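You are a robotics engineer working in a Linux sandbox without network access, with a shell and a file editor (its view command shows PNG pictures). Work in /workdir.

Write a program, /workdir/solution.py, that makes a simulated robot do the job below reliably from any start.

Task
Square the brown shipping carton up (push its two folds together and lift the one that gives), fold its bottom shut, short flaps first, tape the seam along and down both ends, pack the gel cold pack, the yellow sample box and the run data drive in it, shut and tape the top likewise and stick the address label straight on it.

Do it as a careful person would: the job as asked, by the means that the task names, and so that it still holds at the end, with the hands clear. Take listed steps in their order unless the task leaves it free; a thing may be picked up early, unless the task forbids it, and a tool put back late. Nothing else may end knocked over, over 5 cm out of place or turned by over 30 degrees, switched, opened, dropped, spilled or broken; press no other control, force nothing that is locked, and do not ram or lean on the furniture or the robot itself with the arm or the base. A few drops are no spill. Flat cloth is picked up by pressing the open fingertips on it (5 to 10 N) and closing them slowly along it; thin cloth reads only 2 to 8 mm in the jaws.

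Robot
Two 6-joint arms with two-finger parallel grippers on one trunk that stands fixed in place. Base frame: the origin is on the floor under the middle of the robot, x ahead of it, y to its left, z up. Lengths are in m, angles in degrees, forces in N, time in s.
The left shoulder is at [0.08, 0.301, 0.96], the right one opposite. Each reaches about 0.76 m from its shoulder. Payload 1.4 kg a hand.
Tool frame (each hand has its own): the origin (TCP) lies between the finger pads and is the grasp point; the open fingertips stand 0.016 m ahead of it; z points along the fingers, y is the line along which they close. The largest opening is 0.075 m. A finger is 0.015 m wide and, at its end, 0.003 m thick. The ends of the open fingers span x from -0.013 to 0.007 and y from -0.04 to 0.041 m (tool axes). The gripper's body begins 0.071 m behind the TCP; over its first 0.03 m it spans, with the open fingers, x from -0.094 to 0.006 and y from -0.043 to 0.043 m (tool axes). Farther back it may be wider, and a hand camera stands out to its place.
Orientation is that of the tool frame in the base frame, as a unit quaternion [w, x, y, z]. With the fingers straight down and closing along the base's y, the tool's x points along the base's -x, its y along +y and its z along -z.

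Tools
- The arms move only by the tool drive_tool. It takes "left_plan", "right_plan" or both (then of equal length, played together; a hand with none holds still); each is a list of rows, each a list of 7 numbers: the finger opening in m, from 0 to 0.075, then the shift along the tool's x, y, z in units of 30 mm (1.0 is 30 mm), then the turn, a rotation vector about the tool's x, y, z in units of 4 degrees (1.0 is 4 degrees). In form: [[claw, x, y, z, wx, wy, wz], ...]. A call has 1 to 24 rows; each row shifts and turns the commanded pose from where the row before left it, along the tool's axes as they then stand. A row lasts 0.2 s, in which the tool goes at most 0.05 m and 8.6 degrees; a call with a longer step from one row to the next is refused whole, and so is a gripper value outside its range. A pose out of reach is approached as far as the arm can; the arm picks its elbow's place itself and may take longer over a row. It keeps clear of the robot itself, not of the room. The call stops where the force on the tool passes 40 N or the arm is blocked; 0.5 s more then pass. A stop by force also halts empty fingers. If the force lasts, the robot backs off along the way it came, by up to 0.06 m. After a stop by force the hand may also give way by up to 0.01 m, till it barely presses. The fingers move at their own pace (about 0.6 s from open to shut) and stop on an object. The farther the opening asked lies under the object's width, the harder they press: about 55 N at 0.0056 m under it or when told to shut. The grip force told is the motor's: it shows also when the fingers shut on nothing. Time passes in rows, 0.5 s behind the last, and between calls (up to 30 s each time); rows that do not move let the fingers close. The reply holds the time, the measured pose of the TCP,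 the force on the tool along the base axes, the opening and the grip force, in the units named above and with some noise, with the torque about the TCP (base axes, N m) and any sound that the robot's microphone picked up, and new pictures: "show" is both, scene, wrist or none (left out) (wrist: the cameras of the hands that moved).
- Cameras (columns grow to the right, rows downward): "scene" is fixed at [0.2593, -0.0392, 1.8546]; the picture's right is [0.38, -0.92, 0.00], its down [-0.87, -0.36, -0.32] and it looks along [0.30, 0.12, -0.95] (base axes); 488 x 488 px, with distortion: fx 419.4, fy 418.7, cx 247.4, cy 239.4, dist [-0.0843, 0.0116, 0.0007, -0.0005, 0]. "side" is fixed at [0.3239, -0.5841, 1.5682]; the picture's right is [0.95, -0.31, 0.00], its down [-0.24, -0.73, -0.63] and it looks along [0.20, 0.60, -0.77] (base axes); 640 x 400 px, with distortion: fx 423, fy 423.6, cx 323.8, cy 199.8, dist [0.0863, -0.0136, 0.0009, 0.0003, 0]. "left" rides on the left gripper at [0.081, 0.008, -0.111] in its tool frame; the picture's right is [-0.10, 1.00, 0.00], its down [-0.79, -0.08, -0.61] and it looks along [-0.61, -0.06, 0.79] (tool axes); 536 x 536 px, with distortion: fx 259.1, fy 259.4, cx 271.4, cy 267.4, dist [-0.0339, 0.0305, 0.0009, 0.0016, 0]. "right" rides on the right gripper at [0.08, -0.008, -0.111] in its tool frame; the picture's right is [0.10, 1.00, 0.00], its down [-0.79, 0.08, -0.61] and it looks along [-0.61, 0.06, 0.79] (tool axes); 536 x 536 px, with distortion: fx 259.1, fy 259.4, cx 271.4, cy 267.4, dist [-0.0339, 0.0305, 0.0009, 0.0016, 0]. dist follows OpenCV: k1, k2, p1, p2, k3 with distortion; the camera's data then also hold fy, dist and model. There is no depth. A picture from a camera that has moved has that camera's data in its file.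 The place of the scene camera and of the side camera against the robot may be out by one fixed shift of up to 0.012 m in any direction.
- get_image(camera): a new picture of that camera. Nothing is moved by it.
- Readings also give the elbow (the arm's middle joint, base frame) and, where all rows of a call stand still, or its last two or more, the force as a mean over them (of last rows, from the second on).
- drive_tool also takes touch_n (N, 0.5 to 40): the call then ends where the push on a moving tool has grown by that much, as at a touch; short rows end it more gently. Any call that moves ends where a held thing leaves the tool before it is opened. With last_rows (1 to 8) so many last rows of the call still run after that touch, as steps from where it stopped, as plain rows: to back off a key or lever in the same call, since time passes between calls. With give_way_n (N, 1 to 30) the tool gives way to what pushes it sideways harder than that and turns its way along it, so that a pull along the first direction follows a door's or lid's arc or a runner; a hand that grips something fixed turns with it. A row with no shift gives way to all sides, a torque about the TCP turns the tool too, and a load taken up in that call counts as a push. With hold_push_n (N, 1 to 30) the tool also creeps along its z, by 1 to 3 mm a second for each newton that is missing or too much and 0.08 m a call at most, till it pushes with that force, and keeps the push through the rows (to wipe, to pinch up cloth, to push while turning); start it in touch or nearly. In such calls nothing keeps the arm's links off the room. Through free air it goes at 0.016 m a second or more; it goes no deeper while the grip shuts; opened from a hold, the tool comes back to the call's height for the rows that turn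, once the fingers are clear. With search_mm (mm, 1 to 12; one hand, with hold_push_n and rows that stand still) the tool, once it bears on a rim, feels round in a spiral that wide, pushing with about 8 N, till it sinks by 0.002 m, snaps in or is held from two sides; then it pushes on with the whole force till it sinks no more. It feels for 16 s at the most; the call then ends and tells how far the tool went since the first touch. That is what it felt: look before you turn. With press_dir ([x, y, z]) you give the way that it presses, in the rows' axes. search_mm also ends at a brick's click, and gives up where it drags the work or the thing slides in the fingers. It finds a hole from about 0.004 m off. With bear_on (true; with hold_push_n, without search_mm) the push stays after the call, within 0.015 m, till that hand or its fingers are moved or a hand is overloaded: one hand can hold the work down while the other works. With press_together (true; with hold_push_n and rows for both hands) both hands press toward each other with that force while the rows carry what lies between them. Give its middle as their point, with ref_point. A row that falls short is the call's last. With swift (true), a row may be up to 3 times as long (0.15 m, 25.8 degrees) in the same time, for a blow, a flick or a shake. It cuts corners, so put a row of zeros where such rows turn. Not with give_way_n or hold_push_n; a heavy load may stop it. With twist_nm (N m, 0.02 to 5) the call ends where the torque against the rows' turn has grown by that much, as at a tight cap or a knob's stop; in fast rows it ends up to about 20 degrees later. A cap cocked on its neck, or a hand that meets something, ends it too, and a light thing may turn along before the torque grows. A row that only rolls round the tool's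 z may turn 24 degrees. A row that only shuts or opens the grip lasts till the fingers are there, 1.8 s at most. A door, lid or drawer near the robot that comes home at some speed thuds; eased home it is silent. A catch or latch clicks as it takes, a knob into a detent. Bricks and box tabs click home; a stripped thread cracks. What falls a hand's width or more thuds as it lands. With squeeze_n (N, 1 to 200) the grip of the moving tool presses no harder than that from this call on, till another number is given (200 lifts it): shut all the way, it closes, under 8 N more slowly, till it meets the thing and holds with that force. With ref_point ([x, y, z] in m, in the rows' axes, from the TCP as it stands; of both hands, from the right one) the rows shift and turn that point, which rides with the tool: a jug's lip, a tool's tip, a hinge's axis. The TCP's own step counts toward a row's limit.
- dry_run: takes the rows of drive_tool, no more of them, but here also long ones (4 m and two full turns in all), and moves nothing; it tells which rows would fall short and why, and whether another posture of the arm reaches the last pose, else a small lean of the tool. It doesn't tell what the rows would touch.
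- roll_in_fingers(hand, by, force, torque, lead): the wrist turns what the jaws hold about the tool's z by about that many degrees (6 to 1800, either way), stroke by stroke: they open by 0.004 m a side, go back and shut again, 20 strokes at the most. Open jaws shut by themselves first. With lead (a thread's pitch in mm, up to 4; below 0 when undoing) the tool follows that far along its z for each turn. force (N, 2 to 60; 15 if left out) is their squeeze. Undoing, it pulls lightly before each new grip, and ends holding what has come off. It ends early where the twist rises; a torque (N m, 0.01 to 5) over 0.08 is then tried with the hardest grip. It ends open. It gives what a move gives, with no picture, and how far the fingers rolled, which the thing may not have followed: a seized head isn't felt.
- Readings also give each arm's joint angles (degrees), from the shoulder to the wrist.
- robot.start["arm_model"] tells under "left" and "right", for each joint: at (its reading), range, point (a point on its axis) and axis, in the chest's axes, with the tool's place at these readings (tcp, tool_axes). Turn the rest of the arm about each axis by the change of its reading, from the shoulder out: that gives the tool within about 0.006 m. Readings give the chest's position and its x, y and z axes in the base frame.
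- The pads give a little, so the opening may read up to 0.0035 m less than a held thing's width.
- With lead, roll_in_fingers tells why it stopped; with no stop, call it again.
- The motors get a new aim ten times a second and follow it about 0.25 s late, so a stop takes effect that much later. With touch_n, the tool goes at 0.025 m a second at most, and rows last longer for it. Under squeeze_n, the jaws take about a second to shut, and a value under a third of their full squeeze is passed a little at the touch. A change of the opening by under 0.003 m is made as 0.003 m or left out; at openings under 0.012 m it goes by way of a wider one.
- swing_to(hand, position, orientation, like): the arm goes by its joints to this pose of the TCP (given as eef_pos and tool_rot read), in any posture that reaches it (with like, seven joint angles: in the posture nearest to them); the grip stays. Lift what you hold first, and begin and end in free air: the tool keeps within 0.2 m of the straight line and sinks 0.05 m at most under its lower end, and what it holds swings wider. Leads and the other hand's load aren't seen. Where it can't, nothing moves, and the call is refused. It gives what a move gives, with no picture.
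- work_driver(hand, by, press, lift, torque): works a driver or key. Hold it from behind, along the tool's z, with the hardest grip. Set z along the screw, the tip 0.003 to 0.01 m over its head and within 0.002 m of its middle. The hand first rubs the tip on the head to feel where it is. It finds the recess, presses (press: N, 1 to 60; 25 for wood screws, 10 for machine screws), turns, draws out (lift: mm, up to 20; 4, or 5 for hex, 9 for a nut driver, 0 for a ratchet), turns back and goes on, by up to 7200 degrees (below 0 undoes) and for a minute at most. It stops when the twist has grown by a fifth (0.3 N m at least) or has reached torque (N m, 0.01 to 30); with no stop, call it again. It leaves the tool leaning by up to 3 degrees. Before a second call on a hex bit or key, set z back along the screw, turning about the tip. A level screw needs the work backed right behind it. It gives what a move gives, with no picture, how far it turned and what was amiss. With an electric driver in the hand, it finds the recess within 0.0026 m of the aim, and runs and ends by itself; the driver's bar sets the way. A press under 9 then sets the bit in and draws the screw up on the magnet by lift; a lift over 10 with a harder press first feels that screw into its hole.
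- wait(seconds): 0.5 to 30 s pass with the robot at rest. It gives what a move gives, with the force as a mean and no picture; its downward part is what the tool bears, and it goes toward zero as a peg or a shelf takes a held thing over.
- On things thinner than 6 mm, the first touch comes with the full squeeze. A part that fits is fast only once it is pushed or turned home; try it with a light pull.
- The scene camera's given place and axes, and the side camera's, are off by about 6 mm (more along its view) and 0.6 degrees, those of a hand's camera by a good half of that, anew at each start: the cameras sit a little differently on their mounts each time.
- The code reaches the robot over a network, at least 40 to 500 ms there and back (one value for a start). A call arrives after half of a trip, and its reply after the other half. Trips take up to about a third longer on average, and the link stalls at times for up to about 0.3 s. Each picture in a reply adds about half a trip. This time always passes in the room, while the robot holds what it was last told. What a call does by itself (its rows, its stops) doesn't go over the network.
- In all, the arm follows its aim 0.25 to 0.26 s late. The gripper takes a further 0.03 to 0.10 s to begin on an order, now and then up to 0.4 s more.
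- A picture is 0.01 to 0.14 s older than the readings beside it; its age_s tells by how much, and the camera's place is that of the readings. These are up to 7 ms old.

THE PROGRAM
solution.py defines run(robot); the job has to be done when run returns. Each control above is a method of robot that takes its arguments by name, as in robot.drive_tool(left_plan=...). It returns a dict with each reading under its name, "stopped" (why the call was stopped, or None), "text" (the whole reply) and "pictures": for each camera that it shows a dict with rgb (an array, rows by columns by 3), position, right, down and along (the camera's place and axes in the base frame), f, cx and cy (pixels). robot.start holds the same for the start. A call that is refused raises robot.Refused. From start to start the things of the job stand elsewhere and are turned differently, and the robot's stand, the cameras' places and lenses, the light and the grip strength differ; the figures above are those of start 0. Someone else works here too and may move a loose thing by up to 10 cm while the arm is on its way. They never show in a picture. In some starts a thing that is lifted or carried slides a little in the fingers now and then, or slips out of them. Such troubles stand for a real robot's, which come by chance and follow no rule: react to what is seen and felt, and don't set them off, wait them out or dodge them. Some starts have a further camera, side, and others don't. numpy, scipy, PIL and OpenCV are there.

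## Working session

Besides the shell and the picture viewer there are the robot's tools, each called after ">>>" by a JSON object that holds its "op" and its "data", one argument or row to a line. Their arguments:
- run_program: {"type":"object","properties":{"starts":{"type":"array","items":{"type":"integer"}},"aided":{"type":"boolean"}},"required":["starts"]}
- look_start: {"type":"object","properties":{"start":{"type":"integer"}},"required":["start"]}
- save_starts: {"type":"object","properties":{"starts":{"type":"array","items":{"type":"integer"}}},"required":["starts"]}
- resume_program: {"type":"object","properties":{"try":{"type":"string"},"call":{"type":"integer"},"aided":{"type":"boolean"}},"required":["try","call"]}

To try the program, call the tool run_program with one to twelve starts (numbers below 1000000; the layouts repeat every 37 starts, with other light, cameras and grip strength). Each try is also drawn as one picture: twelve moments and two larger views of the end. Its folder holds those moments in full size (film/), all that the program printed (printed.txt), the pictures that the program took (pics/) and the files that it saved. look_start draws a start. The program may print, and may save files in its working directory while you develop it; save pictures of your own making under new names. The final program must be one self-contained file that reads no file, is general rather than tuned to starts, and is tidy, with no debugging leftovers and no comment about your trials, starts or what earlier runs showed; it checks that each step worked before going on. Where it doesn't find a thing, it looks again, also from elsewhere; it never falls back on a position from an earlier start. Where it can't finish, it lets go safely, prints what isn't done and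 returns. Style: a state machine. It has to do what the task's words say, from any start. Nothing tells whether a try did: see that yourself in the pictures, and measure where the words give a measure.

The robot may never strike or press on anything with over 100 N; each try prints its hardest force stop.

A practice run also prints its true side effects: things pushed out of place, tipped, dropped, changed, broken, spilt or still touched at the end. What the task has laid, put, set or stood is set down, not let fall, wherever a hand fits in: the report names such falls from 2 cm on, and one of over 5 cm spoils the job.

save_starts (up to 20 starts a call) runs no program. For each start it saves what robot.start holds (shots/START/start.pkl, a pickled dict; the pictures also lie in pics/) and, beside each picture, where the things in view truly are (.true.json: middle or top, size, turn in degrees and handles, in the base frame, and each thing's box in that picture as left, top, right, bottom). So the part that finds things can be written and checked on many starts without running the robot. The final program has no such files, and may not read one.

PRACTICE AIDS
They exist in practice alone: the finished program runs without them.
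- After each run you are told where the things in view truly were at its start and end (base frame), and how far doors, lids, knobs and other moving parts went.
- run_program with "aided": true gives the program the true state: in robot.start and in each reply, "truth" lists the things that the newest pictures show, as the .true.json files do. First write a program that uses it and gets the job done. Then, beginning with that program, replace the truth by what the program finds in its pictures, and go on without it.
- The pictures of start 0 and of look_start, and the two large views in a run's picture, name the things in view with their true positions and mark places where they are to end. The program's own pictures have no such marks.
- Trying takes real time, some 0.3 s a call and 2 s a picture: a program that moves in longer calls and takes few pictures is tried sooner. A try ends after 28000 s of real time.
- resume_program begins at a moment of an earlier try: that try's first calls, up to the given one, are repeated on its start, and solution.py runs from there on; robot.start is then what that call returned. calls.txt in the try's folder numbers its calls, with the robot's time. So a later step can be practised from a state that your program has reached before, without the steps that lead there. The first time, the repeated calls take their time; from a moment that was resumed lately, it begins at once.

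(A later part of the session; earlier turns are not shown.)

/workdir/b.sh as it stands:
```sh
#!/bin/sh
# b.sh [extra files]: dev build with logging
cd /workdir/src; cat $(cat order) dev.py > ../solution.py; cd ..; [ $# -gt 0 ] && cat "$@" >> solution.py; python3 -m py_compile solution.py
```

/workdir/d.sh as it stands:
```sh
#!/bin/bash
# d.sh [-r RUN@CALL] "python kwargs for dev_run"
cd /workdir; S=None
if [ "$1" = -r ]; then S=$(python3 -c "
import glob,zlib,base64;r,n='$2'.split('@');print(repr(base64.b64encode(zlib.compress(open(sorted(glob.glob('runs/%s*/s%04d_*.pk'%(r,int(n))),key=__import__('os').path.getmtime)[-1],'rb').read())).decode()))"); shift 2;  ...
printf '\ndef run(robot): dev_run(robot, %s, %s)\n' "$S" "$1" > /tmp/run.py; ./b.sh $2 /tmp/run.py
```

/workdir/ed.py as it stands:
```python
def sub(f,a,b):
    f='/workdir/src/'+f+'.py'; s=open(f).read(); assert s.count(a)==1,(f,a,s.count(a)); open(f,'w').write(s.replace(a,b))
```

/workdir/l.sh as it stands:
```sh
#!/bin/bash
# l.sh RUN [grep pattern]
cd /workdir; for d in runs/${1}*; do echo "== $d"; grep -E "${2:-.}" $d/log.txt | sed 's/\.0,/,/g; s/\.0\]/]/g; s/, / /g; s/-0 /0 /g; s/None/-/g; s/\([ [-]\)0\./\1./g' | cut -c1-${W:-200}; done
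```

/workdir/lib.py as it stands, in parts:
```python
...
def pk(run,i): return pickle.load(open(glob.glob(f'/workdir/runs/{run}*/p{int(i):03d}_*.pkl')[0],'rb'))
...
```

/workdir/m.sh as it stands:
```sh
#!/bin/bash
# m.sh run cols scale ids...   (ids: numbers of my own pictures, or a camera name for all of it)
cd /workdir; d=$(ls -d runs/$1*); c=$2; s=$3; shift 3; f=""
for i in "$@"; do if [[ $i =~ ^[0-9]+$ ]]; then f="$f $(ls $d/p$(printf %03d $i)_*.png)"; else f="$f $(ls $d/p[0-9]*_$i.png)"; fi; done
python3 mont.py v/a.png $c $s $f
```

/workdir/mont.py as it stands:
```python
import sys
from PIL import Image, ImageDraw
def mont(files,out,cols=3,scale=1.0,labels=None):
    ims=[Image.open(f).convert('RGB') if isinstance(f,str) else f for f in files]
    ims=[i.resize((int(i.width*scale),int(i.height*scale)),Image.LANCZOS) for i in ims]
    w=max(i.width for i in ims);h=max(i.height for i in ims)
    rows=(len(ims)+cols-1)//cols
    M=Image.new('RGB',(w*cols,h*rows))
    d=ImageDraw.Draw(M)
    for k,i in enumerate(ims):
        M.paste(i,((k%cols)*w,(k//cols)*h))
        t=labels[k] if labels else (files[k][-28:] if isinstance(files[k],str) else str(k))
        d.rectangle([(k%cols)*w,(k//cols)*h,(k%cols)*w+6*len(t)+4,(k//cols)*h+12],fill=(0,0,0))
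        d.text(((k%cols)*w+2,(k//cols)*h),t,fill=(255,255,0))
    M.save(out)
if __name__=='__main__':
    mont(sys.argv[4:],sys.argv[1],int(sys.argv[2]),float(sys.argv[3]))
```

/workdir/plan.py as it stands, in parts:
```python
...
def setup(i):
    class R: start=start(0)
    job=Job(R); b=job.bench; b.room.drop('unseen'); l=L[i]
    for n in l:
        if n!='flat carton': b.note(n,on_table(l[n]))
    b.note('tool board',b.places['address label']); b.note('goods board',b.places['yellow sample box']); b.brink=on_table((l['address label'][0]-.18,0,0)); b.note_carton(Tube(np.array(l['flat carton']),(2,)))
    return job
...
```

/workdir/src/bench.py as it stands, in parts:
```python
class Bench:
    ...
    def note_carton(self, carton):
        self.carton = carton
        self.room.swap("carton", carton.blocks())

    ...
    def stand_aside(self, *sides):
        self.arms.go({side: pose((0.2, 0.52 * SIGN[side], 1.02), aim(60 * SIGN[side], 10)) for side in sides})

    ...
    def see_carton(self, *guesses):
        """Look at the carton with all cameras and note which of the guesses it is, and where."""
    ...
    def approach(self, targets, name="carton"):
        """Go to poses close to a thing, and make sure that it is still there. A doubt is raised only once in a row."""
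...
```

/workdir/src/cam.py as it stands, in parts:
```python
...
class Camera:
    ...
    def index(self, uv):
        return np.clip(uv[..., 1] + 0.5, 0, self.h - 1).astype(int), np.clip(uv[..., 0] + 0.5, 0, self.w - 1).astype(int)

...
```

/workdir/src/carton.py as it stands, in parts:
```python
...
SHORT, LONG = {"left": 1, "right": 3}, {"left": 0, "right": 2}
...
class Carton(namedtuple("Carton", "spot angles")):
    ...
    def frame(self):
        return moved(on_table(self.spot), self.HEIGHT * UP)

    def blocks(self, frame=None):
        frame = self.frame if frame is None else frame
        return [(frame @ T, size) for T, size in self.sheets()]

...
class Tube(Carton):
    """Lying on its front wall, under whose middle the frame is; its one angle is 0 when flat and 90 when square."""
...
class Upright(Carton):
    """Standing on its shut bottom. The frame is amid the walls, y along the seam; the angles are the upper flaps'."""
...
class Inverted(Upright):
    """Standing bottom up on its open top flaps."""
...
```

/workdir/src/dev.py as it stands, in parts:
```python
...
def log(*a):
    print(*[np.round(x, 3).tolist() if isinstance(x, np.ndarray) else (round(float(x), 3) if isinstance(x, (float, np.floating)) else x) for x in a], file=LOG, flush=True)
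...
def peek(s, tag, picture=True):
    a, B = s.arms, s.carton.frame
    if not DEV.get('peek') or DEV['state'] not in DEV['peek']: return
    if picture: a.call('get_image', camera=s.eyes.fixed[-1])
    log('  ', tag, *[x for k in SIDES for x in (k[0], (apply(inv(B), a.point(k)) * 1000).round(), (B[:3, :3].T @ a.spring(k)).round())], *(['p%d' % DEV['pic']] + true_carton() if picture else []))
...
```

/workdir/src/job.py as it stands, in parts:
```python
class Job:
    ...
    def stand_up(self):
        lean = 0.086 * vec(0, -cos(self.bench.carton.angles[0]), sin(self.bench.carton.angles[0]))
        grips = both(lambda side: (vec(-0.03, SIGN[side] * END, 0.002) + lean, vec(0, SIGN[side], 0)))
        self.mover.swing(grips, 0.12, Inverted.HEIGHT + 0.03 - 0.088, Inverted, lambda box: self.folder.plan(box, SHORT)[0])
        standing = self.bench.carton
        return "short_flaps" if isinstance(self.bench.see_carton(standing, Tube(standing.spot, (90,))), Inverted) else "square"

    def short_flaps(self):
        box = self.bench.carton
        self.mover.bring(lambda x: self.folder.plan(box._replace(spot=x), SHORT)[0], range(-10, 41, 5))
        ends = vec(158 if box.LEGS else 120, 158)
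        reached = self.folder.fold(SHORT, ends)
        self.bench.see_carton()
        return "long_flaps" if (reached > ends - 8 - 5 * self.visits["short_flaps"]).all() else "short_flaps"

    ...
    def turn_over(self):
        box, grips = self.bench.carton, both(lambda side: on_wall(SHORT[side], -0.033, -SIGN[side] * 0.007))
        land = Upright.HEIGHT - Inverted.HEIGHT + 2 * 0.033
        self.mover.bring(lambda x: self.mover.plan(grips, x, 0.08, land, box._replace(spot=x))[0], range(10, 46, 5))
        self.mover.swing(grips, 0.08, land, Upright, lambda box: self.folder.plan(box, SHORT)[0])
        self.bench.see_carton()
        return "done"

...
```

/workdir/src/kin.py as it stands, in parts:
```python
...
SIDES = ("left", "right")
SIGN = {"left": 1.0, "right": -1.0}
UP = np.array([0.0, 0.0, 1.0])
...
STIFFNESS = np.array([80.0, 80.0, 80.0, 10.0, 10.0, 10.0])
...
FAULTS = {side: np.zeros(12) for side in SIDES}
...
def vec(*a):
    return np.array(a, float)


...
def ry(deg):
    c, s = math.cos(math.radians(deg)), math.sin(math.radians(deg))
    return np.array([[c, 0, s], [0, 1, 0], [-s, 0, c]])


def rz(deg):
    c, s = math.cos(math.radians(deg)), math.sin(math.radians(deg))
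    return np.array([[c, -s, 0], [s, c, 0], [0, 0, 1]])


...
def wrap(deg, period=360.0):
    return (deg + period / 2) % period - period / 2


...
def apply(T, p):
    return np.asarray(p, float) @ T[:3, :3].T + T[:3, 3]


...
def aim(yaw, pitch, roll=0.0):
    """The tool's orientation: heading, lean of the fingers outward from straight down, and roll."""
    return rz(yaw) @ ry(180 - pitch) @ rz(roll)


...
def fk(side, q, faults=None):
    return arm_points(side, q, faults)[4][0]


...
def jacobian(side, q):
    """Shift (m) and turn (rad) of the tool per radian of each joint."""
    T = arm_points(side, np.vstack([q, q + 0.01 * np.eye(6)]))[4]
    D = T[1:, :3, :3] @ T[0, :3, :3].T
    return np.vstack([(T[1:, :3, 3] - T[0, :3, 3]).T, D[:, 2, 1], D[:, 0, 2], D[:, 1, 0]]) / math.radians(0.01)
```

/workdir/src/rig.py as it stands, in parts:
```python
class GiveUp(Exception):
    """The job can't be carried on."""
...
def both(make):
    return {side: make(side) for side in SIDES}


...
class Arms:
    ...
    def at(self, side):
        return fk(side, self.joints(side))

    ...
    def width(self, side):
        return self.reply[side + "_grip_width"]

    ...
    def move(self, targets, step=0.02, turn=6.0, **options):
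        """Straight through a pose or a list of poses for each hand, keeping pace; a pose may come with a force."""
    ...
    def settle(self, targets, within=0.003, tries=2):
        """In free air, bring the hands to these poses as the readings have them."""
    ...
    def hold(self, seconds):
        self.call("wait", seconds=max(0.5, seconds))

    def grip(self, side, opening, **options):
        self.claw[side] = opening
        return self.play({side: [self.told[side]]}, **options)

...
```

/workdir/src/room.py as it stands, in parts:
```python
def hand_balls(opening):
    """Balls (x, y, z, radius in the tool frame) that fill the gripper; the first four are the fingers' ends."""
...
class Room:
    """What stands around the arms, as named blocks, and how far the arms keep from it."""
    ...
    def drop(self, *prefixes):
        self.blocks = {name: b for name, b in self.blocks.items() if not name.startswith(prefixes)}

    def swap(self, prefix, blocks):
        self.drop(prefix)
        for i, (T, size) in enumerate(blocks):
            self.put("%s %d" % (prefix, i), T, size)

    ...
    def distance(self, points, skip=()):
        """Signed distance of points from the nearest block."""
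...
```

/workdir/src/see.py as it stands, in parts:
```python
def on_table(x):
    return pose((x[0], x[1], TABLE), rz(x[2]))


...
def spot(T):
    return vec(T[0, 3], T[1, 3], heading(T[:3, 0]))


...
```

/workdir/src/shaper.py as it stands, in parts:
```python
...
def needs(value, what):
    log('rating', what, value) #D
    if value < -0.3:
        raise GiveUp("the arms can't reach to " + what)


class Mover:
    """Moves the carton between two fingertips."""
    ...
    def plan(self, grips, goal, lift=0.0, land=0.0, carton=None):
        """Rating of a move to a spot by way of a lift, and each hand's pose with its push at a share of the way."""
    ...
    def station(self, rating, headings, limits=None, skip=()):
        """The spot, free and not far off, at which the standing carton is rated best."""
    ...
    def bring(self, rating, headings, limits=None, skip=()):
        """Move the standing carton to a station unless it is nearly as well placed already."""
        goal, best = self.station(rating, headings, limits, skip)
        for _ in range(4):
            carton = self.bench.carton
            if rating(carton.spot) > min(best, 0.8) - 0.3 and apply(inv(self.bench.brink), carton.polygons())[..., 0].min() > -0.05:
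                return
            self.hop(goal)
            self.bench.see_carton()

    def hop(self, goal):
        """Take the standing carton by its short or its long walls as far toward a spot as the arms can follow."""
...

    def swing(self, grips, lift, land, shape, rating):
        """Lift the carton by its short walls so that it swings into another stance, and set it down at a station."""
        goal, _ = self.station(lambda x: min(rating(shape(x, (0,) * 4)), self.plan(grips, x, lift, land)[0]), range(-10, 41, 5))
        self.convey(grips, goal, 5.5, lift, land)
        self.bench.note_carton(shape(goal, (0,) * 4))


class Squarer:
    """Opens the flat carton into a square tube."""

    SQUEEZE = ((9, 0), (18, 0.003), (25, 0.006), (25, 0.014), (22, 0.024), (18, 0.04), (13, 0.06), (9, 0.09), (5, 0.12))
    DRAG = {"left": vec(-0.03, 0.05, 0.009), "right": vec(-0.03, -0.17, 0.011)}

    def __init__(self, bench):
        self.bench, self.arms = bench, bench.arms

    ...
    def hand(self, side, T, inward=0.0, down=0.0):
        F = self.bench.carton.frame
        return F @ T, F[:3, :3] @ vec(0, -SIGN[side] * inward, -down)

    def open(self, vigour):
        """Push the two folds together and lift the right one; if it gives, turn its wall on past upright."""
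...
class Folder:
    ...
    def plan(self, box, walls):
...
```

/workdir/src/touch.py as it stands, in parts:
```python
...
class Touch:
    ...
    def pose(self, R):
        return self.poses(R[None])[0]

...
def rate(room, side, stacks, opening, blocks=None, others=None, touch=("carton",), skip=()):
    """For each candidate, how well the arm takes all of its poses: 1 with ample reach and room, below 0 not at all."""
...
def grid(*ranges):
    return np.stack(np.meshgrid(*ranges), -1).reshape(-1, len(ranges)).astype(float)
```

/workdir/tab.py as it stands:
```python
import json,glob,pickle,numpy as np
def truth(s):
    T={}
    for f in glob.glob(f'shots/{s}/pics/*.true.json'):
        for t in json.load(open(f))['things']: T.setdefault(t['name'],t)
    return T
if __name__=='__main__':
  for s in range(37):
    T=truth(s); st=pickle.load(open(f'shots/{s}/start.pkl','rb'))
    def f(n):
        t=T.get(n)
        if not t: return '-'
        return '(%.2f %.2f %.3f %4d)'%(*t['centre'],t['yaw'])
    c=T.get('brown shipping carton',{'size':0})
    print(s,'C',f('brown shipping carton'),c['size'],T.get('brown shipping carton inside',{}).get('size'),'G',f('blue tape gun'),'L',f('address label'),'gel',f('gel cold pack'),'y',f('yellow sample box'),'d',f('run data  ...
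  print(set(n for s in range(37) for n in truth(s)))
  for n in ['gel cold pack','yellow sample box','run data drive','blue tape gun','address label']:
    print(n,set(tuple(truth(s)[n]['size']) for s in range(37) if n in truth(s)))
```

>>> {"op": "resume_program", "data": {
  "try": "060_start4",
  "call": 138,
  "aided": true
}}

```text
start 4: the program ran to its end; ended at 296 s after 23 calls; force stops 0; side effects: parcel left top is still touched; picture: runs/064_start4/film.png
truly, at the start (base frame, m): brown shipping carton middle [0.413, 0.067, 0.742], turned -55.0 degrees; gel cold pack middle [0.467, 0.517, 0.757], turned -168.0 degrees; brown shipping carton inside top [0.376, 0.041, 0.828], turned -55.0 degrees; yellow sample box middle [0.476, 0.425, 0.765], turned -171.0 degrees; run data drive middle [0.485, 0.333, 0.754], turned -175.0 degrees; address label middle [0.399, -0.475, 0.821], turned -84.0 degrees; brown shipping carton front bottom flap middle [0.336, 0.013, 0.742], turned to 0.0 degrees (shut 90.0, open 0.0); brown shipping carton left bottom flap middle [0.319, 0.044, 0.749], turned to 0.0 degrees (shut 90.0, open 0.0); brown shipping carton back bottom flap middle [0.434, -0.126, 0.752], turned to 0.0 degrees (shut 90.0, open 0.0); outgoing goods board middle [0.476, 0.425, 0.742], turned -174.0 degrees; brown shipping carton left top flap middle [0.466, 0.148, 0.749], turned to 0.0 degrees (shut 90.0, open 0.0); brown shipping carton left wall middle [0.392, 0.096, 0.749], turned to 2.0 degrees (shut 90.0, open 0.0); brown shipping carton front top flap middle [0.489, 0.121, 0.742], turned to 0.0 degrees (shut 90.0, open 0.0); brown shipping carton back wall middle [0.511, -0.072, 0.752], turned to 178.0 degrees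 (shut 90.0, open 0.0); blue tape gun middle [0.427, -0.317, 0.774], turned 16.0 degrees; brown shipping carton back top flap middle [0.587, -0.018, 0.752], turned to 0.0 degrees (shut 90.0, open 0.0)
truly, at the end (base frame, m): brown shipping carton middle [0.402, 0.116, 0.742], turned -62.0 degrees; gel cold pack middle [0.467, 0.517, 0.757], turned -168.0 degrees; brown shipping carton inside top [0.363, 0.096, 0.829], turned -62.0 degrees; yellow sample box middle [0.476, 0.425, 0.765], turned -171.0 degrees; run data drive middle [0.485, 0.334, 0.754], turned -175.0 degrees; address label middle [0.399, -0.475, 0.821], turned -84.0 degrees; brown shipping carton left wall middle [0.375, 0.167, 0.801], turned to 41.2 degrees (shut 90.0, open 0.0); brown shipping carton left top flap middle [0.455, 0.209, 0.801], turned to 0.0 degrees (shut 90.0, open 0.0); brown shipping carton back wall middle [0.462, 0.004, 0.858], turned to 138.8 degrees (shut 90.0, open 0.0); brown shipping carton back top flap middle [0.545, 0.048, 0.858], turned to 0.1 degrees (shut 90.0, open 0.0); brown shipping carton left bottom flap middle [0.296, 0.125, 0.801], turned to 0.1 degrees (shut 90.0, open 0.0); brown shipping carton right wall middle [0.489, -0.047, 0.798], turned to 41.2 degrees (shut 90.0, open 0.0); brown shipping carton right bottom flap middle [0.41, -0.089, 0.798], turned to -0.0 degrees (shut 90.0, open 0.0); brown shipping carton front top flap middle [0.485, 0.16, 0.742], turned to 0.4 degrees (shut 90.0, open 0.0); brown shipping carton back bottom flap middle [0.379, -0.04, 0.858], turned to 0.1 degrees (shut 90.0, open 0.0); blue tape gun middle [0.427, -0.317, 0.774], turned 16.0 degrees
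truly, parts that move: brown shipping carton front bottom flap turns from 90 (shut) to 0 (open) degrees: 0 at the start, 0 to 0 on the way, 0 at the end; brown shipping carton left bottom flap turns from 90 (shut) to 0 (open) degrees: 0 at the start, 0 to 0.1 on the way, 0.1 at the end; brown shipping carton back bottom flap turns from 90 (shut) to 0 (open) degrees: 0 at the start, 0 to 0.1 on the way, 0.1 at the end; brown shipping carton left top flap turns from 90 (shut) to 0 (open) degrees: 0 at the start, 0 to 0.1 on the way, 0 at the end; brown shipping carton left wall turns from 90 (shut) to 0 (open) degrees: 2 at the start, 2 to 91.4 on the way, 41.2 at the end; brown shipping carton front top flap turns from 90 (shut) to 0 (open) degrees: 0 at the start, 0 to 0.4 on the way, 0.4 at the end; brown shipping carton back wall turns from 90 (shut) to 0 (open) degrees: 178 at the start, 88.6 to 178 on the way, 138.8 at the end; brown shipping carton back top flap turns from 90 (shut) to 0 (open) degrees: 0 at the start, 0 to 0.1 on the way, 0.1 at the end
```

```bash
cd /workdir && ./l.sh 064 | head -16; ./m.sh 064 3 0.6 77 78 79 80 82 84
```

```text
== runs/064_start4
STATE stand_up #138 sim 261 real 0 cpu 0
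glance carton p76 .886 .892
   gap l [6 141 83] [-2 2 1] r [6 -141 88] [0 0 0]
   press l [2 125 83] [0 -6 0] r [1 -123 89] [0 7 0] p77 front [.477 -.02 12] wall 90
   .3 l [-10 107 175] [-1 1 2] r [-7 -97 166] [0 1 2] p78 in [.433 -.03 .829 13] tilt 20 wall 49
   .6 l [-13 112 192] [0 1 1] r [-9 -88 191] [0 0 1] p79 front [.44 .033 19] wall 79
   1 l [-12 112 186] [-1 2 -2] r [-8 -83 171] [0 1 0] p80 front [.428 .05 21] wall 58
   hold l [-15 114 179] [0 1 -2] r [-8 -83 171] [0 1 0] p81 front [.427 .052 21] wall 57
   hold l [-15 114 179] [0 1 -2] r [-8 -83 171] [0 1 0] p82 front [.427 .052 21] wall 57
   down l [-16 114 156] [0 1 -1] r [-7 -83 154] [0 0 0] p83 front [.415 .077 24] wall 44
   off l [-18 158 146] [1 3 -1] r [6 -147 142] [0 0 -1] p84 front [.402 .116 28] wall 41
!! END Traceback (most recent call last):
  File "solution.py" line 1923 in dev_run
    state = job.step(state)
  File "solution.py" line 1848 in step
```

View /workdir/v/a.png

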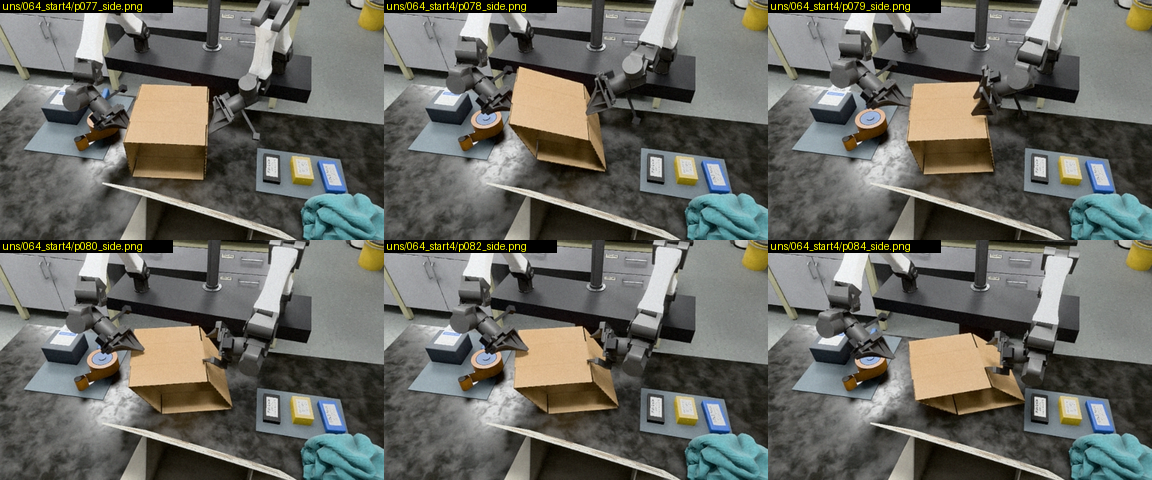

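```bash
cd /workdir; ./p <<'E'
for d in sorted(glob.glob('runs/05[5-9]*')+glob.glob('runs/06[0-3]*')):
    L=open(d+'/log.txt').read().split('\n')
    for i,l in enumerate(L):
        if l.startswith('STATE stand_up'):
            g=[m for m in L[i:i+8] if m.startswith('glance')]; s=[m for m in L[i:i+28] if m.startswith('SEE')]
            if not g: continue
            p=pk(d[5:],int(g[0].split()[2][1:])); FAULTS.update(p['faults']); c=p['T']['brown shipping carton']; B=rz(wrap(c['yaw']+90,180))
            o=[]
            for k in SIDES:
                q=np.delete(p['r'][k+'_joint angles'],2); T=fk(k,q); J=jacobian(k,q)[:3]; C=B.T@J@np.diag(1/STIFFNESS)@J.T@B*1000
                o+=[k[0],(-SIGN[k]*B[:,1]@T[:3,:3]).round(2),'z',(B.T@T[:3,2]).round(1),'C',np.diag(C).round(1)]
            print(d[5:],*o,s[0].split('|')[1][28:50] if s else '')
            break
E
```

```text
  File "<stdin>", line 1, in <module>
NameError: name 'glob' is not defined. Did you forget to import 'glob'?
```

```bash
cd /workdir && cat p; ./p <<'E'
from lib import *
for d in sorted(glob.glob('runs/05[5-9]*')+glob.glob('runs/06[0-3]*')):
    L=open(d+'/log.txt').read().split('\n')
    for i,l in enumerate(L):
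        if l.startswith('STATE stand_up'):
            g=[m for m in L[i:i+8] if m.startswith('glance')]; s=[m for m in L[i:i+28] if m.startswith('SEE')]
            if not g: continue
            p=pk(d[5:],int(g[0].split()[2][1:])); FAULTS.update(p['faults']); c=p['T']['brown shipping carton']; B=rz(wrap(c['yaw']+90,180))
            o=[]
            for k in SIDES:
                q=np.delete(p['r'][k+'_joint angles'],2); T=fk(k,q); J=jacobian(k,q)[:3]; C=B.T@J@np.diag(1/STIFFNESS)@J.T@B*1000
                o+=[k[0],(-SIGN[k]*B[:,1]@T[:3,:3]).round(2),'z',(B.T@T[:3,2]).round(1),'C',np.diag(C).round(1)]
            print(d[5:],*o,s[0].split('|')[1][28:50] if s else '')
            break
E
```

```text
#!/bin/bash
# run python from stdin or file with lib on the path
cd /workdir; export OMP_NUM_THREADS=1 PYTHONPATH=$PYTHONPATH:/workdir; rm -f v/a.png; python3 "${@:--}"
056_start3 l [ 0.26 -0.65  0.71] z [ 0.3 -0.7 -0.6] C [4.9 3.3 3.8] r [0.2  0.74 0.64] z [ 0.4  0.6 -0.6] C [6.2 3.6 4.9] 0] tilt 90 wall None
058_start7 l [ 0.29 -0.63  0.72] z [ 0.5 -0.7 -0.5] C [4.1 3.9 4.4] r [-0.23  0.66  0.72] z [ 0.3  0.7 -0.6] C [6.6 2.9 3.7] .0] tilt 90 wall 88 t 
060_start1 l [-0.25 -0.65  0.72] z [-0.3 -0.7 -0.6] C [4.9 2.2 3.2] r [0.37 0.64 0.67] z [ 0.4  0.7 -0.6] C [4.  4.7 4.7] .0] tilt 90 wall 90 t 
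060_start2 l [ 0.29 -0.66  0.7 ] z [ 0.3 -0.7 -0.6] C [6.1 2.6 4.1] r [0.42 0.64 0.65] z [ 0.4  0.7 -0.6] C [4.7 4.1 4.5] 0.0] tilt 90 wall 91 t
060_start4 l [-0.21 -0.67  0.71] z [ 0.3 -0.7 -0.6] C [6.6 3.  3.9] r [0.44 0.63 0.64] z [ 0.4  0.6 -0.6] C [4.5 4.1 4.3] .0] tilt 90 wall 65 b 
060_start9 l [ 0.21 -0.66  0.73] z [ 0.6 -0.7 -0.3] C [5.1 3.4 7.9] r [0.41 0.62 0.67] z [ 0.4  0.7 -0.6] C [3.9 4.3 4.1] wall 70
061_start4 l [-0.21 -0.67  0.71] z [ 0.3 -0.7 -0.6] C [6.6 3.  4. ] r [0.43 0.63 0.64] z [ 0.4  0.6 -0.6] C [4.5 4.1 4.3] 
062_start4 l [-0.21 -0.68  0.71] z [ 0.3 -0.7 -0.6] C [6.6 3.1 4. ] r [0.43 0.63 0.64] z [ 0.4  0.6 -0.6] C [4.5 4.1 4.3] 
063_start4 l [-0.21 -0.68  0.71] z [ 0.3 -0.7 -0.6] C [6.6 3.1 4. ] r [0.44 0.63 0.64] z [ 0.4  0.6 -0.6] C [4.5 4.1 4.3] 0] tilt 180 wall None 
```

```bash
cd /workdir && cat > /tmp/t1.py <<'E'
def cornered(x, y, z): return (np.abs(y) > 1.15 * z) & (np.abs(y) < 1.4 * z) & (np.abs(x) > 0.25)
def convey(self, grips, goal, push, lift=0.0, land=0.0):
    arms, (value, hand) = self.arms, self.plan(grips, goal, lift, land); pk = self.bench.peek; push = 6.5
    arms.claw = both(lambda side: 0.0); B = self.bench.carton.frame
    for k in SIDES: T = hand(k, 0, 0)[0]; log(k, value, -SIGN[k] * B[:3, 1] @ T[:3, :3], B[:3, :3].T @ T[:3, 2])
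    self.bench.approach(both(lambda side: hand(side, 0, 0, gap=0.03)[0]))
    arms.settle(both(lambda side: hand(side, 0, 0, gap=0.014)[0])); pk('gap', False)
    arms.move(both(lambda side: [hand(side, 0, 0), hand(side, 0, 0, push)]), 0.008); pk('press')
    for h in (.015, .04): arms.move(both(lambda side: hand(side, 0, h, push)), 0.009, 3); pk(h)
    arms.move(both(lambda side: hand(side, 1, lift, push)), 0.009, 3); pk('up')
    for i in range(2): arms.hold(1.5); pk('hold')
    arms.move(both(lambda side: hand(side, 1, land + .012, push)), 0.008); pk('down')
    arms.move(both(lambda side: hand(side, 1, land + .012, gap=0.03)), 0.006); pk('off')
    raise GiveUp('x')
Mover.convey = convey
E
./d.sh -r 060_start4@138 "peek=('stand_up',)" /tmp/t1.py
```

```text
(no output)
```

>>> {"op": "resume_program", "data": {
  "try": "060_start4",
  "call": 138,
  "aided": true
}}

```text
start 4: the program ran to its end; ended at 295 s after 22 calls; force stops 0; side effects: none; picture: runs/065_start4/film.png
truly, at the start (base frame, m): brown shipping carton middle [0.413, 0.067, 0.742], turned -55.0 degrees; gel cold pack middle [0.467, 0.517, 0.757], turned -168.0 degrees; brown shipping carton inside top [0.376, 0.041, 0.828], turned -55.0 degrees; yellow sample box middle [0.476, 0.425, 0.765], turned -171.0 degrees; run data drive middle [0.485, 0.333, 0.754], turned -175.0 degrees; address label middle [0.399, -0.475, 0.821], turned -84.0 degrees; brown shipping carton front bottom flap middle [0.336, 0.013, 0.742], turned to 0.0 degrees (shut 90.0, open 0.0); brown shipping carton left bottom flap middle [0.319, 0.044, 0.749], turned to 0.0 degrees (shut 90.0, open 0.0); brown shipping carton back bottom flap middle [0.434, -0.126, 0.752], turned to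 0.0 degrees (shut 90.0, open 0.0); outgoing goods board middle [0.476, 0.425, 0.742], turned -174.0 degrees; brown shipping carton left top flap middle [0.466, 0.148, 0.749], turned to 0.0 degrees (shut 90.0, open 0.0); brown shipping carton left wall middle [0.392, 0.096, 0.749], turned to 2.0 degrees (shut 90.0, open 0.0); brown shipping carton front top flap middle [0.489, 0.121, 0.742], turned to 0.0 degrees (shut 90.0, open 0.0); brown shipping carton back wall middle [0.511, -0.072, 0.752], turned to 178.0 degrees (shut 90.0, open 0.0); blue tape gun middle [0.427, -0.317, 0.774], turned 16.0 degrees; brown shipping carton back top flap middle [0.587, -0.018, 0.752], turned to 0.0 degrees (shut 90.0, open 0.0)
truly, at the end (base frame, m): brown shipping carton middle [0.455, 0.027, 0.742], turned -79.0 degrees; gel cold pack middle [0.467, 0.517, 0.757], turned -168.0 degrees; yellow sample box middle [0.476, 0.425, 0.765], turned -171.0 degrees; run data drive middle [0.485, 0.333, 0.754], turned -175.0 degrees; address label middle [0.399, -0.475, 0.821], turned -84.0 degrees; brown shipping carton left wall middle [0.434, 0.133, 0.828], turned to 80.8 degrees (shut 90.0, open 0.0); brown shipping carton left bottom flap middle [0.346, 0.116, 0.828], turned to 0.1 degrees (shut 90.0, open 0.0); brown shipping carton right wall middle [0.482, -0.106, 0.827], turned to 80.8 degrees (shut 90.0, open 0.0); brown shipping carton back wall middle [0.46, 0.001, 0.913], turned to 99.2 degrees (shut 90.0, open 0.0); brown shipping carton right bottom flap middle [0.393, -0.123, 0.827], turned to 0.0 degrees (shut 90.0, open 0.0); brown shipping carton left top flap middle [0.522, 0.151, 0.828], turned to 0.1 degrees (shut 90.0, open 0.0); brown shipping carton back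 bottom flap middle [0.368, -0.018, 0.913], turned to 0.1 degrees (shut 90.0, open 0.0); brown shipping carton right top flap middle [0.57, -0.088, 0.827], turned to 0.0 degrees (shut 90.0, open 0.0); brown shipping carton back top flap middle [0.553, 0.019, 0.913], turned to 0.1 degrees (shut 90.0, open 0.0); blue tape gun middle [0.427, -0.317, 0.774], turned 16.0 degrees; brown shipping carton front bottom flap middle [0.363, 0.009, 0.742], turned to 0.6 degrees (shut 90.0, open 0.0)
truly, parts that move: brown shipping carton front bottom flap turns from 90 (shut) to 0 (open) degrees: 0 at the start, 0 to 0.6 on the way, 0.6 at the end; brown shipping carton left bottom flap turns from 90 (shut) to 0 (open) degrees: 0 at the start, 0 to 0.1 on the way, 0.1 at the end; brown shipping carton back bottom flap turns from 90 (shut) to 0 (open) degrees: 0 at the start, 0 to 0.1 on the way, 0.1 at the end; brown shipping carton left top flap turns from 90 (shut) to 0 (open) degrees: 0 at the start, 0 to 0.1 on the way, 0.1 at the end; brown shipping carton left wall turns from 90 (shut) to 0 (open) degrees: 2 at the start, 2 to 91.4 on the way, 80.8 at the end; brown shipping carton front top flap turns from 90 (shut) to 0 (open) degrees: 0 at the start, 0 to 0 on the way, 0 at the end; brown shipping carton back wall turns from 90 (shut) to 0 (open) degrees: 178 at the start, 88.6 to 178 on the way, 99.2 at the end; brown shipping carton back top flap turns from 90 (shut) to 0 (open) degrees: 0 at the start, 0 to 0.1 on the way, 0.1 at the end
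```

```bash
cd /workdir && ./l.sh 065 | head -14
```

```text
== runs/065_start4
STATE stand_up #138 sim 261 real 0 cpu 0
station [.48 -.02 15] 1.0
left 1.0 [.282 -.747 .603] [.473 -.603 -.643]
right 1.0 [.356 .744 .566] [.75 .566 -.342]
glance carton p76 .915 .922
   gap l [-25 146 88] [1 -1 -1] r [-25 -139 90] [-1 -1 1]
   press l [-26 127 91] [0 -6 -0] r [-31 -120 86] [0 5 0] p77 front [.474 -.011 12] wall 85
   .015 l [-22 116 121] [0 -4 -1] r [-36 -110 103] [-1 3 1] p78 front [.463 .028 10] wall 56 b [0 0 1 0]
   .04 l [-26 114 144] [1 -4 -1] r [-37 -106 130] [0 2 1] p79 in [.433 -.03 .829 13] tilt 11 wall 55 b [0 0 1 0]
   up l [-28 106 233] [1 -3 -2] r [-33 -99 215] [0 1 -0] p80 front [.455 .027 11] wall 81 b [0 0 1 0]
   hold l [-28 106 233] [1 -3 -2] r [-33 -99 215] [0 1 -0] p81 front [.455 .027 11] wall 81 b [0 0 1 0]
   hold l [-28 106 233] [1 -3 -2] r [-33 -99 215] [0 1 -0] p82 front [.455 .027 11] wall 81 b [0 0 1 0]
   down l [-26 105 203] [1 -2 -1] r [-32 -99 186] [0 1 -0] p83 front [.455 .027 11] wall 81 b [0 0 1 0]
```

```bash
cd /workdir && cat > /tmp/k1.py <<'E'
exec(open('/workdir/plan.py').read().split('def one')[0])
job=setup(1); room=job.bench.room; room.drop('carton')
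O=grid((-.03,0,.03),range(-40,41,10),(90,-90))
def G(b): return np.array([pose((-.0505,0,.174),ry(b))@pose((-.075,y,0),aim(yaw,90,r)) for y,yaw,r in O])
for here,goal in (((.476,-.02,13),(.42,0,15)),((.45,.08,0),(.42,.05,20)),((.42,.05,0),(.40,.05,10)),((.42,.1,15),(.40,.1,30)),((.42,.0,-15),(.38,.05,10)),((.52,.05,0),(.46,.05,20))):
  tube=Tube(vec(*here),(90,)); box=Inverted(vec(*goal),(0,)*4)
  for side in SIDES:
    R=Room(); R.blocks={}; R.swap('c',tube.blocks()); H=hand_balls(0)[8:]
    c=np.array([(R.distance(apply(tube.frame@T,H[:,:3]))-H[:,3]).min() for T in G(0)])/.005
    a=np.array([rate(room,side,[tube.frame@G(b),tube.frame@pose((-.04,0,0))@G(b)],.03,touch=()) for b in (0,10,20)])
    E=box.frame@pose((0,0,0),ry(90))@pose((0,0,-.088))
    e=np.array([rate(room,side,[E@G(-b),pose(.03*UP)@E@G(-b)],.03) for b in (0,15,30,45)])
    v=np.minimum(np.minimum(a[2],e[2]),c); i=v.argmax()
    print(here,side[0],O[i],a[:,i].round(1),e[:,i].round(1),c[i].round(1),'| best start',a[:,c>0].max(1).round(1),'end',e[:,c>0].max(1).round(1))
E
python3 /tmp/k1.py; W=110 ./l.sh 060_start9 "^   \[" | tail -32 | awk 'NR%3==0'
```

```text
(0.476, -0.02, 13) l [  0.03 -40.    90.  ] [-2.4  1.   1. ] [1. 1. 1. 1.] 4.9 | best start [0.4 1.  1. ] end [1. 1. 1. 1.]
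(0.476, -0.02, 13) r [ -0.03 -10.   -90.  ] [-2.9  1.   1. ] [-9.6 -5.3  1.   1. ] 8.4 | best start [0.1 1.  1. ] end [-5.  1.  1.  1.]
(0.45, 0.08, 0) l [ -0.03 -20.    90.  ] [-3.3  1.   1. ] [-5.2  0.1  1.   1. ] 9.0 | best start [-0.1  1.   1. ] end [1. 1. 1. 1.]
(0.45, 0.08, 0) r [ -0.03  10.   -90.  ] [0.4 1.  1. ] [-10.3  -5.4   1.    1. ] 11.4 | best start [0.4 1.  1. ] end [-7.  -2.5  1.   1. ]
(0.42, 0.05, 0) l [ -0.03 -30.    90.  ] [-3.4  0.9  1. ] [-3.1  1.   1.   1. ] 4.8 | best start [-0.2  1.   1. ] end [1. 1. 1. 1.]
(0.42, 0.05, 0) r [ -0.03  10.   -90.  ] [-2.  1.  1.] [-8.8 -4.3  1.   1. ] 11.4 | best start [0.3 1.  1. ] end [-3.8  1.   1.   1. ]
(0.42, 0.1, 15) l [ -0.03 -30.    90.  ] [-2.9  1.   1. ] [1. 1. 1. 1.] 4.8 | best start [-0.1  1.   1. ] end [1. 1. 1. 1.]
(0.42, 0.1, 15) r [ -0.03  20.   -90.  ] [-2.8  1.   1. ] [-11.3  -6.2   1.    1. ] 9.7 | best start [0.3 1.  1. ] end [-9.1 -4.7  1.   1. ]
(0.42, 0.0, -15) l [ -0.03 -20.    90.  ] [-3.5  0.8  1. ] [-3.9  1.   1.   1. ] 9.0 | best start [-0.1  1.   1. ] end [1. 1. 1. 1.]
(0.42, 0.0, -15) r [ -0.03   0.   -90.  ] [-5. -2.  1.] [-9.  -4.9  1.   1. ] 11.1 | best start [0.3 1.  1. ] end [-2.7  1.   1.   1. ]
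(0.52, 0.05, 0) l [ -0.03 -30.    90.  ] [-2.9  0.9  1. ] [-5.3  0.3  1.   1. ] 4.8 | best start [0.4 1.  1. ] end [0.5 1.  1.  1. ]
(0.52, 0.05, 0) r [ -0.03  30.   -90.  ] [-2.4  1.   1. ] [-10.8  -5.8   1.    1. ] 6.9 | best start [0.4 1.  1. ] end [-9.2 -4.7  1.   1. ]
   [22 25] l [10 109 105] [0 -4 -1] r [3 -108 97] [0 5 -4]
   [56 59] l [7 80 82] [-1 -3 -3] r [-1 -77 75] [0 4 -7]
   [90 92] l [7 70 55] [-1 -1 -4] r [0 -70 47] [0 0 -6]
   [124 125] l [2 75 24] [0 2 -4] r [0 -73 19] [0 -3 -2]
   [158 158] l [3 95 5] [0 3 -3] r [0 -95 1] [0 -4 -0]
   [36 34] l [63 -3 97] [-7 0 -4] r [-62 8 97] [7 0 -5]
   [68 67] l [41 -2 73] [-5 -1 -7] r [-38 7 66] [4 0 -8]
```

```bash
cd /workdir && python3 - <<'E'
from ed import sub
s=open('src/shaper.py').read()
a=s.index('    def swing(self'); b=s.index('class Squarer')
s=s[:a]+'''    def plan_tip(self, goal):
        """Rating and the left hand's poses for tipping the open tube on its far end by a long flap, to stand at a spot."""
        carton = self.bench.carton
        lying = isinstance(carton, Tube)
        here, there = (spot(on_table(x) @ pose((ahead, 0, 0))) for x, ahead in ((carton.spot, 0.1355 if lying else -0.088), (goal, -0.088)))
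        grips = np.array([pose((0, y, 0), aim(yaw, 90, 90)) for y in (0, -0.03, 0.03) for yaw in (-30, -20, -38, -10)])

        def hand(share, tilt, lift=0.0, bend=0.0, dip=0.0, gap=0.0):
            edge = on_table(here + share * (there - here)) @ pose(lift * UP, ry(tilt))
            return edge @ pose((-0.186, 0, 0.174), ry(-bend)) @ pose((-0.07 - gap, 0, 0), ry(dip)) @ grips

        tilt, dip, raised = (0, 12, 18) if lying else (90, -15, 70)
        stacks = [hand(0, tilt, dip=dip, gap=0.05), hand(0, tilt, dip=dip), hand(0, raised, 0.005), hand(0.5, raised / 2 + 25, 0.012),
                  hand(1, 50, 0.012), hand(1, 62), hand(1, 76, bend=6), hand(1, 90, bend=15), hand(1, 90, dip=-22, gap=0.04)]
        ratings = rate(self.bench.room, "left", stacks, 0.04, touch=(), skip=("carton",)) - np.arange(len(grips)) / 100
        return ratings.max(), [stack[ratings.argmax()] for stack in stacks]

    def tip(self, goal):
        """Till a flap is folded in, the walls would fold up under a squeeze; so the tube is moved by one flap."""
        arms, (value, path) = self.arms, self.plan_tip(goal)
        needs(value, "stand the carton up")
        self.bench.stand_aside("right")
        arms.claw["left"] = 0.045
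        self.bench.approach({"left": path[0]})
        arms.settle({"left": path[0]})
        arms.move({"left": path[1]}, 0.012)
        arms.grip("left", 0.0, squeeze_n=30)
        self.bench.peek('pinched %.4f' % arms.width('left')) #D
        if arms.width("left") > 0.0005:
            arms.move({"left": path[2:-1]}, 0.014, 4)
            self.bench.note_carton(Inverted(goal, (0,) * 4))
        self.bench.peek('tipped %.4f' % arms.width('left')) #D
        arms.grip("left", 0.07, squeeze_n=200)
        arms.move({"left": arms.at("left") @ pose((0, 0, -0.05))})


'''+s[b:]
open('src/shaper.py','w').write(s)
sub('shaper','''            self.hop(goal)
''','''            if carton.LEGS and max(carton.angles) < 45:
                self.tip(goal)
            else:
                self.hop(goal)
''')
s=open('src/job.py').read()
a=s.index('        lean = 0.086'); b=s.index('    def short_flaps')
s=s[:a]+'''        lying = self.bench.carton
        goal, _ = self.mover.station(lambda x: min(self.folder.plan(Inverted(x, (0,) * 4), SHORT)[0], self.mover.plan_tip(x)[0]),
                                     range(-10, 41, 5))
        self.mover.tip(goal)
        return "short_flaps" if self.bench.see_carton(Inverted(goal, (0,) * 4), lying).HEIGHT else "square"

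'''+s[b:]
s=s.replace('''        self.mover.swing(grips, 0.08, land, Upright, lambda box: self.folder.plan(box, SHORT)[0])
''','''        goal, _ = self.mover.station(lambda x: min(self.folder.plan(Upright(x, (0,) * 4), SHORT)[0], self.mover.plan(grips, x, 0.08, land)[0]),
                                     range(-10, 41, 5))
        self.mover.convey(grips, goal, 6.5, 0.08, land)
        self.bench.note_carton(Upright(goal, (0,) * 4))
''')
open('src/job.py','w').write(s)
E
./d.sh -r 060_start4@138 "peek=('stand_up','long_flaps','tape','turn_over')"
```

```text
(no output)
```

>>> {"op": "resume_program", "data": {
  "try": "060_start4",
  "call": 138,
  "aided": true
}}

```text
start 4: the program ran to its end; ended at 488 s after 128 calls; force stops 0; side effects: parcel gun is still touched; picture: runs/066_start4/film.png
truly, at the start (base frame, m): brown shipping carton middle [0.413, 0.067, 0.742], turned -55.0 degrees; gel cold pack middle [0.467, 0.517, 0.757], turned -168.0 degrees; brown shipping carton inside top [0.376, 0.041, 0.828], turned -55.0 degrees; yellow sample box middle [0.476, 0.425, 0.765], turned -171.0 degrees; run data drive middle [0.485, 0.333, 0.754], turned -175.0 degrees; address label middle [0.399, -0.475, 0.821], turned -84.0 degrees; brown shipping carton front bottom flap middle [0.336, 0.013, 0.742], turned to 0.0 degrees (shut 90.0, open 0.0); brown shipping carton left bottom flap middle [0.319, 0.044, 0.749], turned to 0.0 degrees (shut 90.0, open 0.0); brown shipping carton back bottom flap middle [0.434, -0.126, 0.752], turned to 0.0 degrees (shut 90.0, open 0.0); outgoing goods board middle [0.476, 0.425, 0.742], turned -174.0 degrees; brown shipping carton left top flap middle [0.466, 0.148, 0.749], turned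 to 0.0 degrees (shut 90.0, open 0.0); brown shipping carton left wall middle [0.392, 0.096, 0.749], turned to 2.0 degrees (shut 90.0, open 0.0); brown shipping carton front top flap middle [0.489, 0.121, 0.742], turned to 0.0 degrees (shut 90.0, open 0.0); brown shipping carton back wall middle [0.511, -0.072, 0.752], turned to 178.0 degrees (shut 90.0, open 0.0); blue tape gun middle [0.427, -0.317, 0.774], turned 16.0 degrees; brown shipping carton back top flap middle [0.587, -0.018, 0.752], turned to 0.0 degrees (shut 90.0, open 0.0)
truly, at the end (base frame, m): brown shipping carton middle [0.267, -0.198, 0.876], turned -31.0 degrees; gel cold pack middle [0.467, 0.517, 0.757], turned -168.0 degrees; yellow sample box middle [0.476, 0.425, 0.765], turned -171.0 degrees; run data drive middle [0.485, 0.333, 0.754], turned -175.0 degrees; address label middle [0.399, -0.475, 0.821], turned -84.0 degrees; blue tape gun middle [0.566, -0.454, 0.85], turned -84.0 degrees; packing tool board middle [0.446, -0.395, 0.742], turned -84.0 degrees; label feeder middle [0.425, -0.472, 0.782], turned -84.0 degrees; brown shipping carton right wall middle [0.419, -0.187, 0.876], turned to 87.7 degrees (shut 90.0, open 0.0); brown shipping carton right top flap middle [0.418, -0.186, 0.787], turned to 1.4 degrees (shut 90.0, open 0.0); brown shipping carton back bottom flap middle [0.36, -0.054, 0.97], turned to 3.2 degrees (shut 90.0, open 0.0); brown shipping carton left bottom flap middle [0.245, -0.086, 0.923], turned to 89.9 degrees (shut 90.0, open 0.0); brown shipping carton right bottom flap middle [0.382, -0.163, 0.922], turned to 91.9 degrees (shut 90.0, open 0.0); brown shipping carton left wall middle [0.209, -0.063, 0.876], turned to 87.7 degrees (shut 90.0, open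 0.0); brown shipping carton back wall middle [0.361, -0.052, 0.876], turned to 92.3 degrees (shut 90.0, open 0.0); brown shipping carton front top flap middle [0.267, -0.197, 0.783], turned to 1.2 degrees (shut 90.0, open 0.0)
truly, parts that move: brown shipping carton front bottom flap turns from 90 (shut) to 0 (open) degrees: 0 at the start, -1.3 to 65.8 on the way, 28.5 at the end; brown shipping carton left bottom flap turns from 90 (shut) to 0 (open) degrees: 0 at the start, 0 to 154.8 on the way, 89.9 at the end; brown shipping carton back bottom flap turns from 90 (shut) to 0 (open) degrees: 0 at the start, -8.9 to 15.3 on the way, 3.2 at the end; brown shipping carton left top flap turns from 90 (shut) to 0 (open) degrees: 0 at the start, 0 to 0.1 on the way, 0.1 at the end; brown shipping carton left wall turns from 90 (shut) to 0 (open) degrees: 2 at the start, 2 to 91.4 on the way, 87.7 at the end; brown shipping carton front top flap turns from 90 (shut) to 0 (open) degrees: 0 at the start, 0 to 7.3 on the way, 1.2 at the end; brown shipping carton back wall turns from 90 (shut) to 0 (open) degrees: 178 at the start, 88.6 to 178 on the way, 92.3 at the end; brown shipping carton back top flap turns from 90 (shut) to 0 (open) degrees: 0 at the start, -0.6 to 2.3 on the way, -0.6 at the end
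```

```bash
cd /workdir; W=170 ./l.sh 066 | grep -v "^rating\|^glance" | head -90
```

```text
== runs/066_start4
STATE stand_up #138 sim 261 real 0 cpu 0
station [.48 -.02 15] .9
   pinched .0031 l [-106 16 182] [-2 2 -3] r [-379 -427 263] [0 0 1] p76 front [.477 -.021 13] wall 90 b [0 0 0 -9]
   tipped .0031 l [72 21 114] [1 -1 -2] r [-399 -412 127] [0 0 1] p77 in [.475 -.007 .924 15] tilt 88 wall 87 b [0 0 0 13]
SEE p81 Inverted [.458 -.016 14.13] [0 0 -1 1] .72 | in [.458 -.011 .921 15] tilt 90 wall 87 b [0 0 0 1] t [0 0 2 -]
STATE short_flaps #157 sim 295 real 86 cpu 1
station [.46 -.02 15] 1.839
reached [159.876 158.958]
SEE p89 Inverted [.459 -.014 13.915] [-2 95 2 97] .83 | in [.459 -.011 .921 15] tilt 90 wall 88 b [90 92 -1 -2] t [0 0 1 -]
STATE long_flaps #188 sim 344 real 199 cpu 2
station [.37 -.09 42] .948
   conveyed l [-158 59 31] [1 -1 4] r [-45 -160 31] [-2 5 1] p94 in [.372 -.086 .935 43] tilt 97 wall 88 b [90 92 -1 -2] t [0 0 1 -]
   landed l [-157 58 24] [2 -4 1] r [-44 -161 20] [-3 5 1] p95 in [.372 -.086 .935 43] tilt 92 wall 88 b [90 92 -1 -2] t [0 0 1 -]
SEE p99 Inverted [.369 -.096 44.314] [1 94 -1 98] .78 | in [.368 -.091 .921 45] tilt 90 wall 88 b [90 92 -1 -1] t [- 0 1 1]
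   [9 1] l [82 -5 113] [-3 0 -1] r [-92 6 109] [3 1 -1]
   [13 11] l [78 -3 110] [-4 0 -1] r [-82 7 108] [7 1 -3]
   [16 25] l [73 -7 112] [-6 1 -2] r [-67 3 110] [7 1 -3]
   [24 33] l [67 -6 107] [-8 0 -3] r [-60 3 103] [5 0 -3]
   [40 37] l [55 -4 96] [-8 0 -3] r [-61 4 92] [6 1 -3]
   [51 51] l [51 -6 84] [-8 0 -4] r [-51 4 84] [7 1 -4]
   [85 74] l [17 8 68] [-3 0 -2] r [-29 -4 72] [3 0 -3]
   [89 91] l [28 5 57] [-4 -3 -5] r [-16 -4 55] [1 1 -2]
   folded l [28 5 57] [-4 -3 -5] r [-16 -4 55] [1 1 -2] p104 in [.31 -.13 .925 60] tilt 89 wall 88 b [90 92 58 3] t [- 2 3 -1]
reached [88.85 91.447]
SEE p108 Inverted [.313 -.121 59.031] [10 93 28 98] .74 | in [.311 -.123 .921 59] tilt 90 wall 88 b [90 92 28 3] t [0 1 1 -1]
STATE turn_gun #232 sim 425 real 400 cpu 7
park [.541 -.361 -86.066] 1.0 .165
find tape gun p111 [.339 -.361 15.908] err [-3 -1 -0] .54 .58 True
gun width .022
STATE take_gun #253 sim 467 real 505 cpu 8
find tape gun p117 [.542 -.364 -84.942] err [0 -1 0] .6 .91 True
gun width .022
STATE tape #266 sim 487 real 548 cpu 9
!! END  in dev_run
    state = job.step(state)
  File "solution.py" line 1883 in step
    return getattr(self state)()
           ~~~~~~~~~~~~~~~~~~~~^^
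  File "solution.py" line 1860 in tape
    self.taper.tape()
    ~~~~~~~~~~~~~~~^^
  File "solution.py" line 1750 in tape
    needs(value "tape the carton")
    ~~~~~^^^^^^^^^^^^^^^^^^^^^^^^^^
  File "solution.py" line 1263 in needs
    raise GiveUp("the arms can't reach to " + what)
<run_path>.GiveUp: the arms can't reach to tape the carton
END tape #266 real 548
```

```bash
cd /workdir && ./m.sh 066 3 0.75 101 102 103 104 100 105; W=170 ./l.sh 066 "^rating|^glance"
```

```text
== runs/066_start4
rating stand the carton up .9
glance carton p75 .882 .922
rating fold the flaps 1.978
glance carton p85 .931 .935
rating move the carton 1.0
glance carton p93 .885 .905
rating fold the flaps 1.0
glance carton p103 .911 .924
rating take the tape gun 1.0
glance tape gun p114 .47 .482
rating take the tape gun 1.0
glance tape gun p120 .559 .578
rating tape the carton -.972
```

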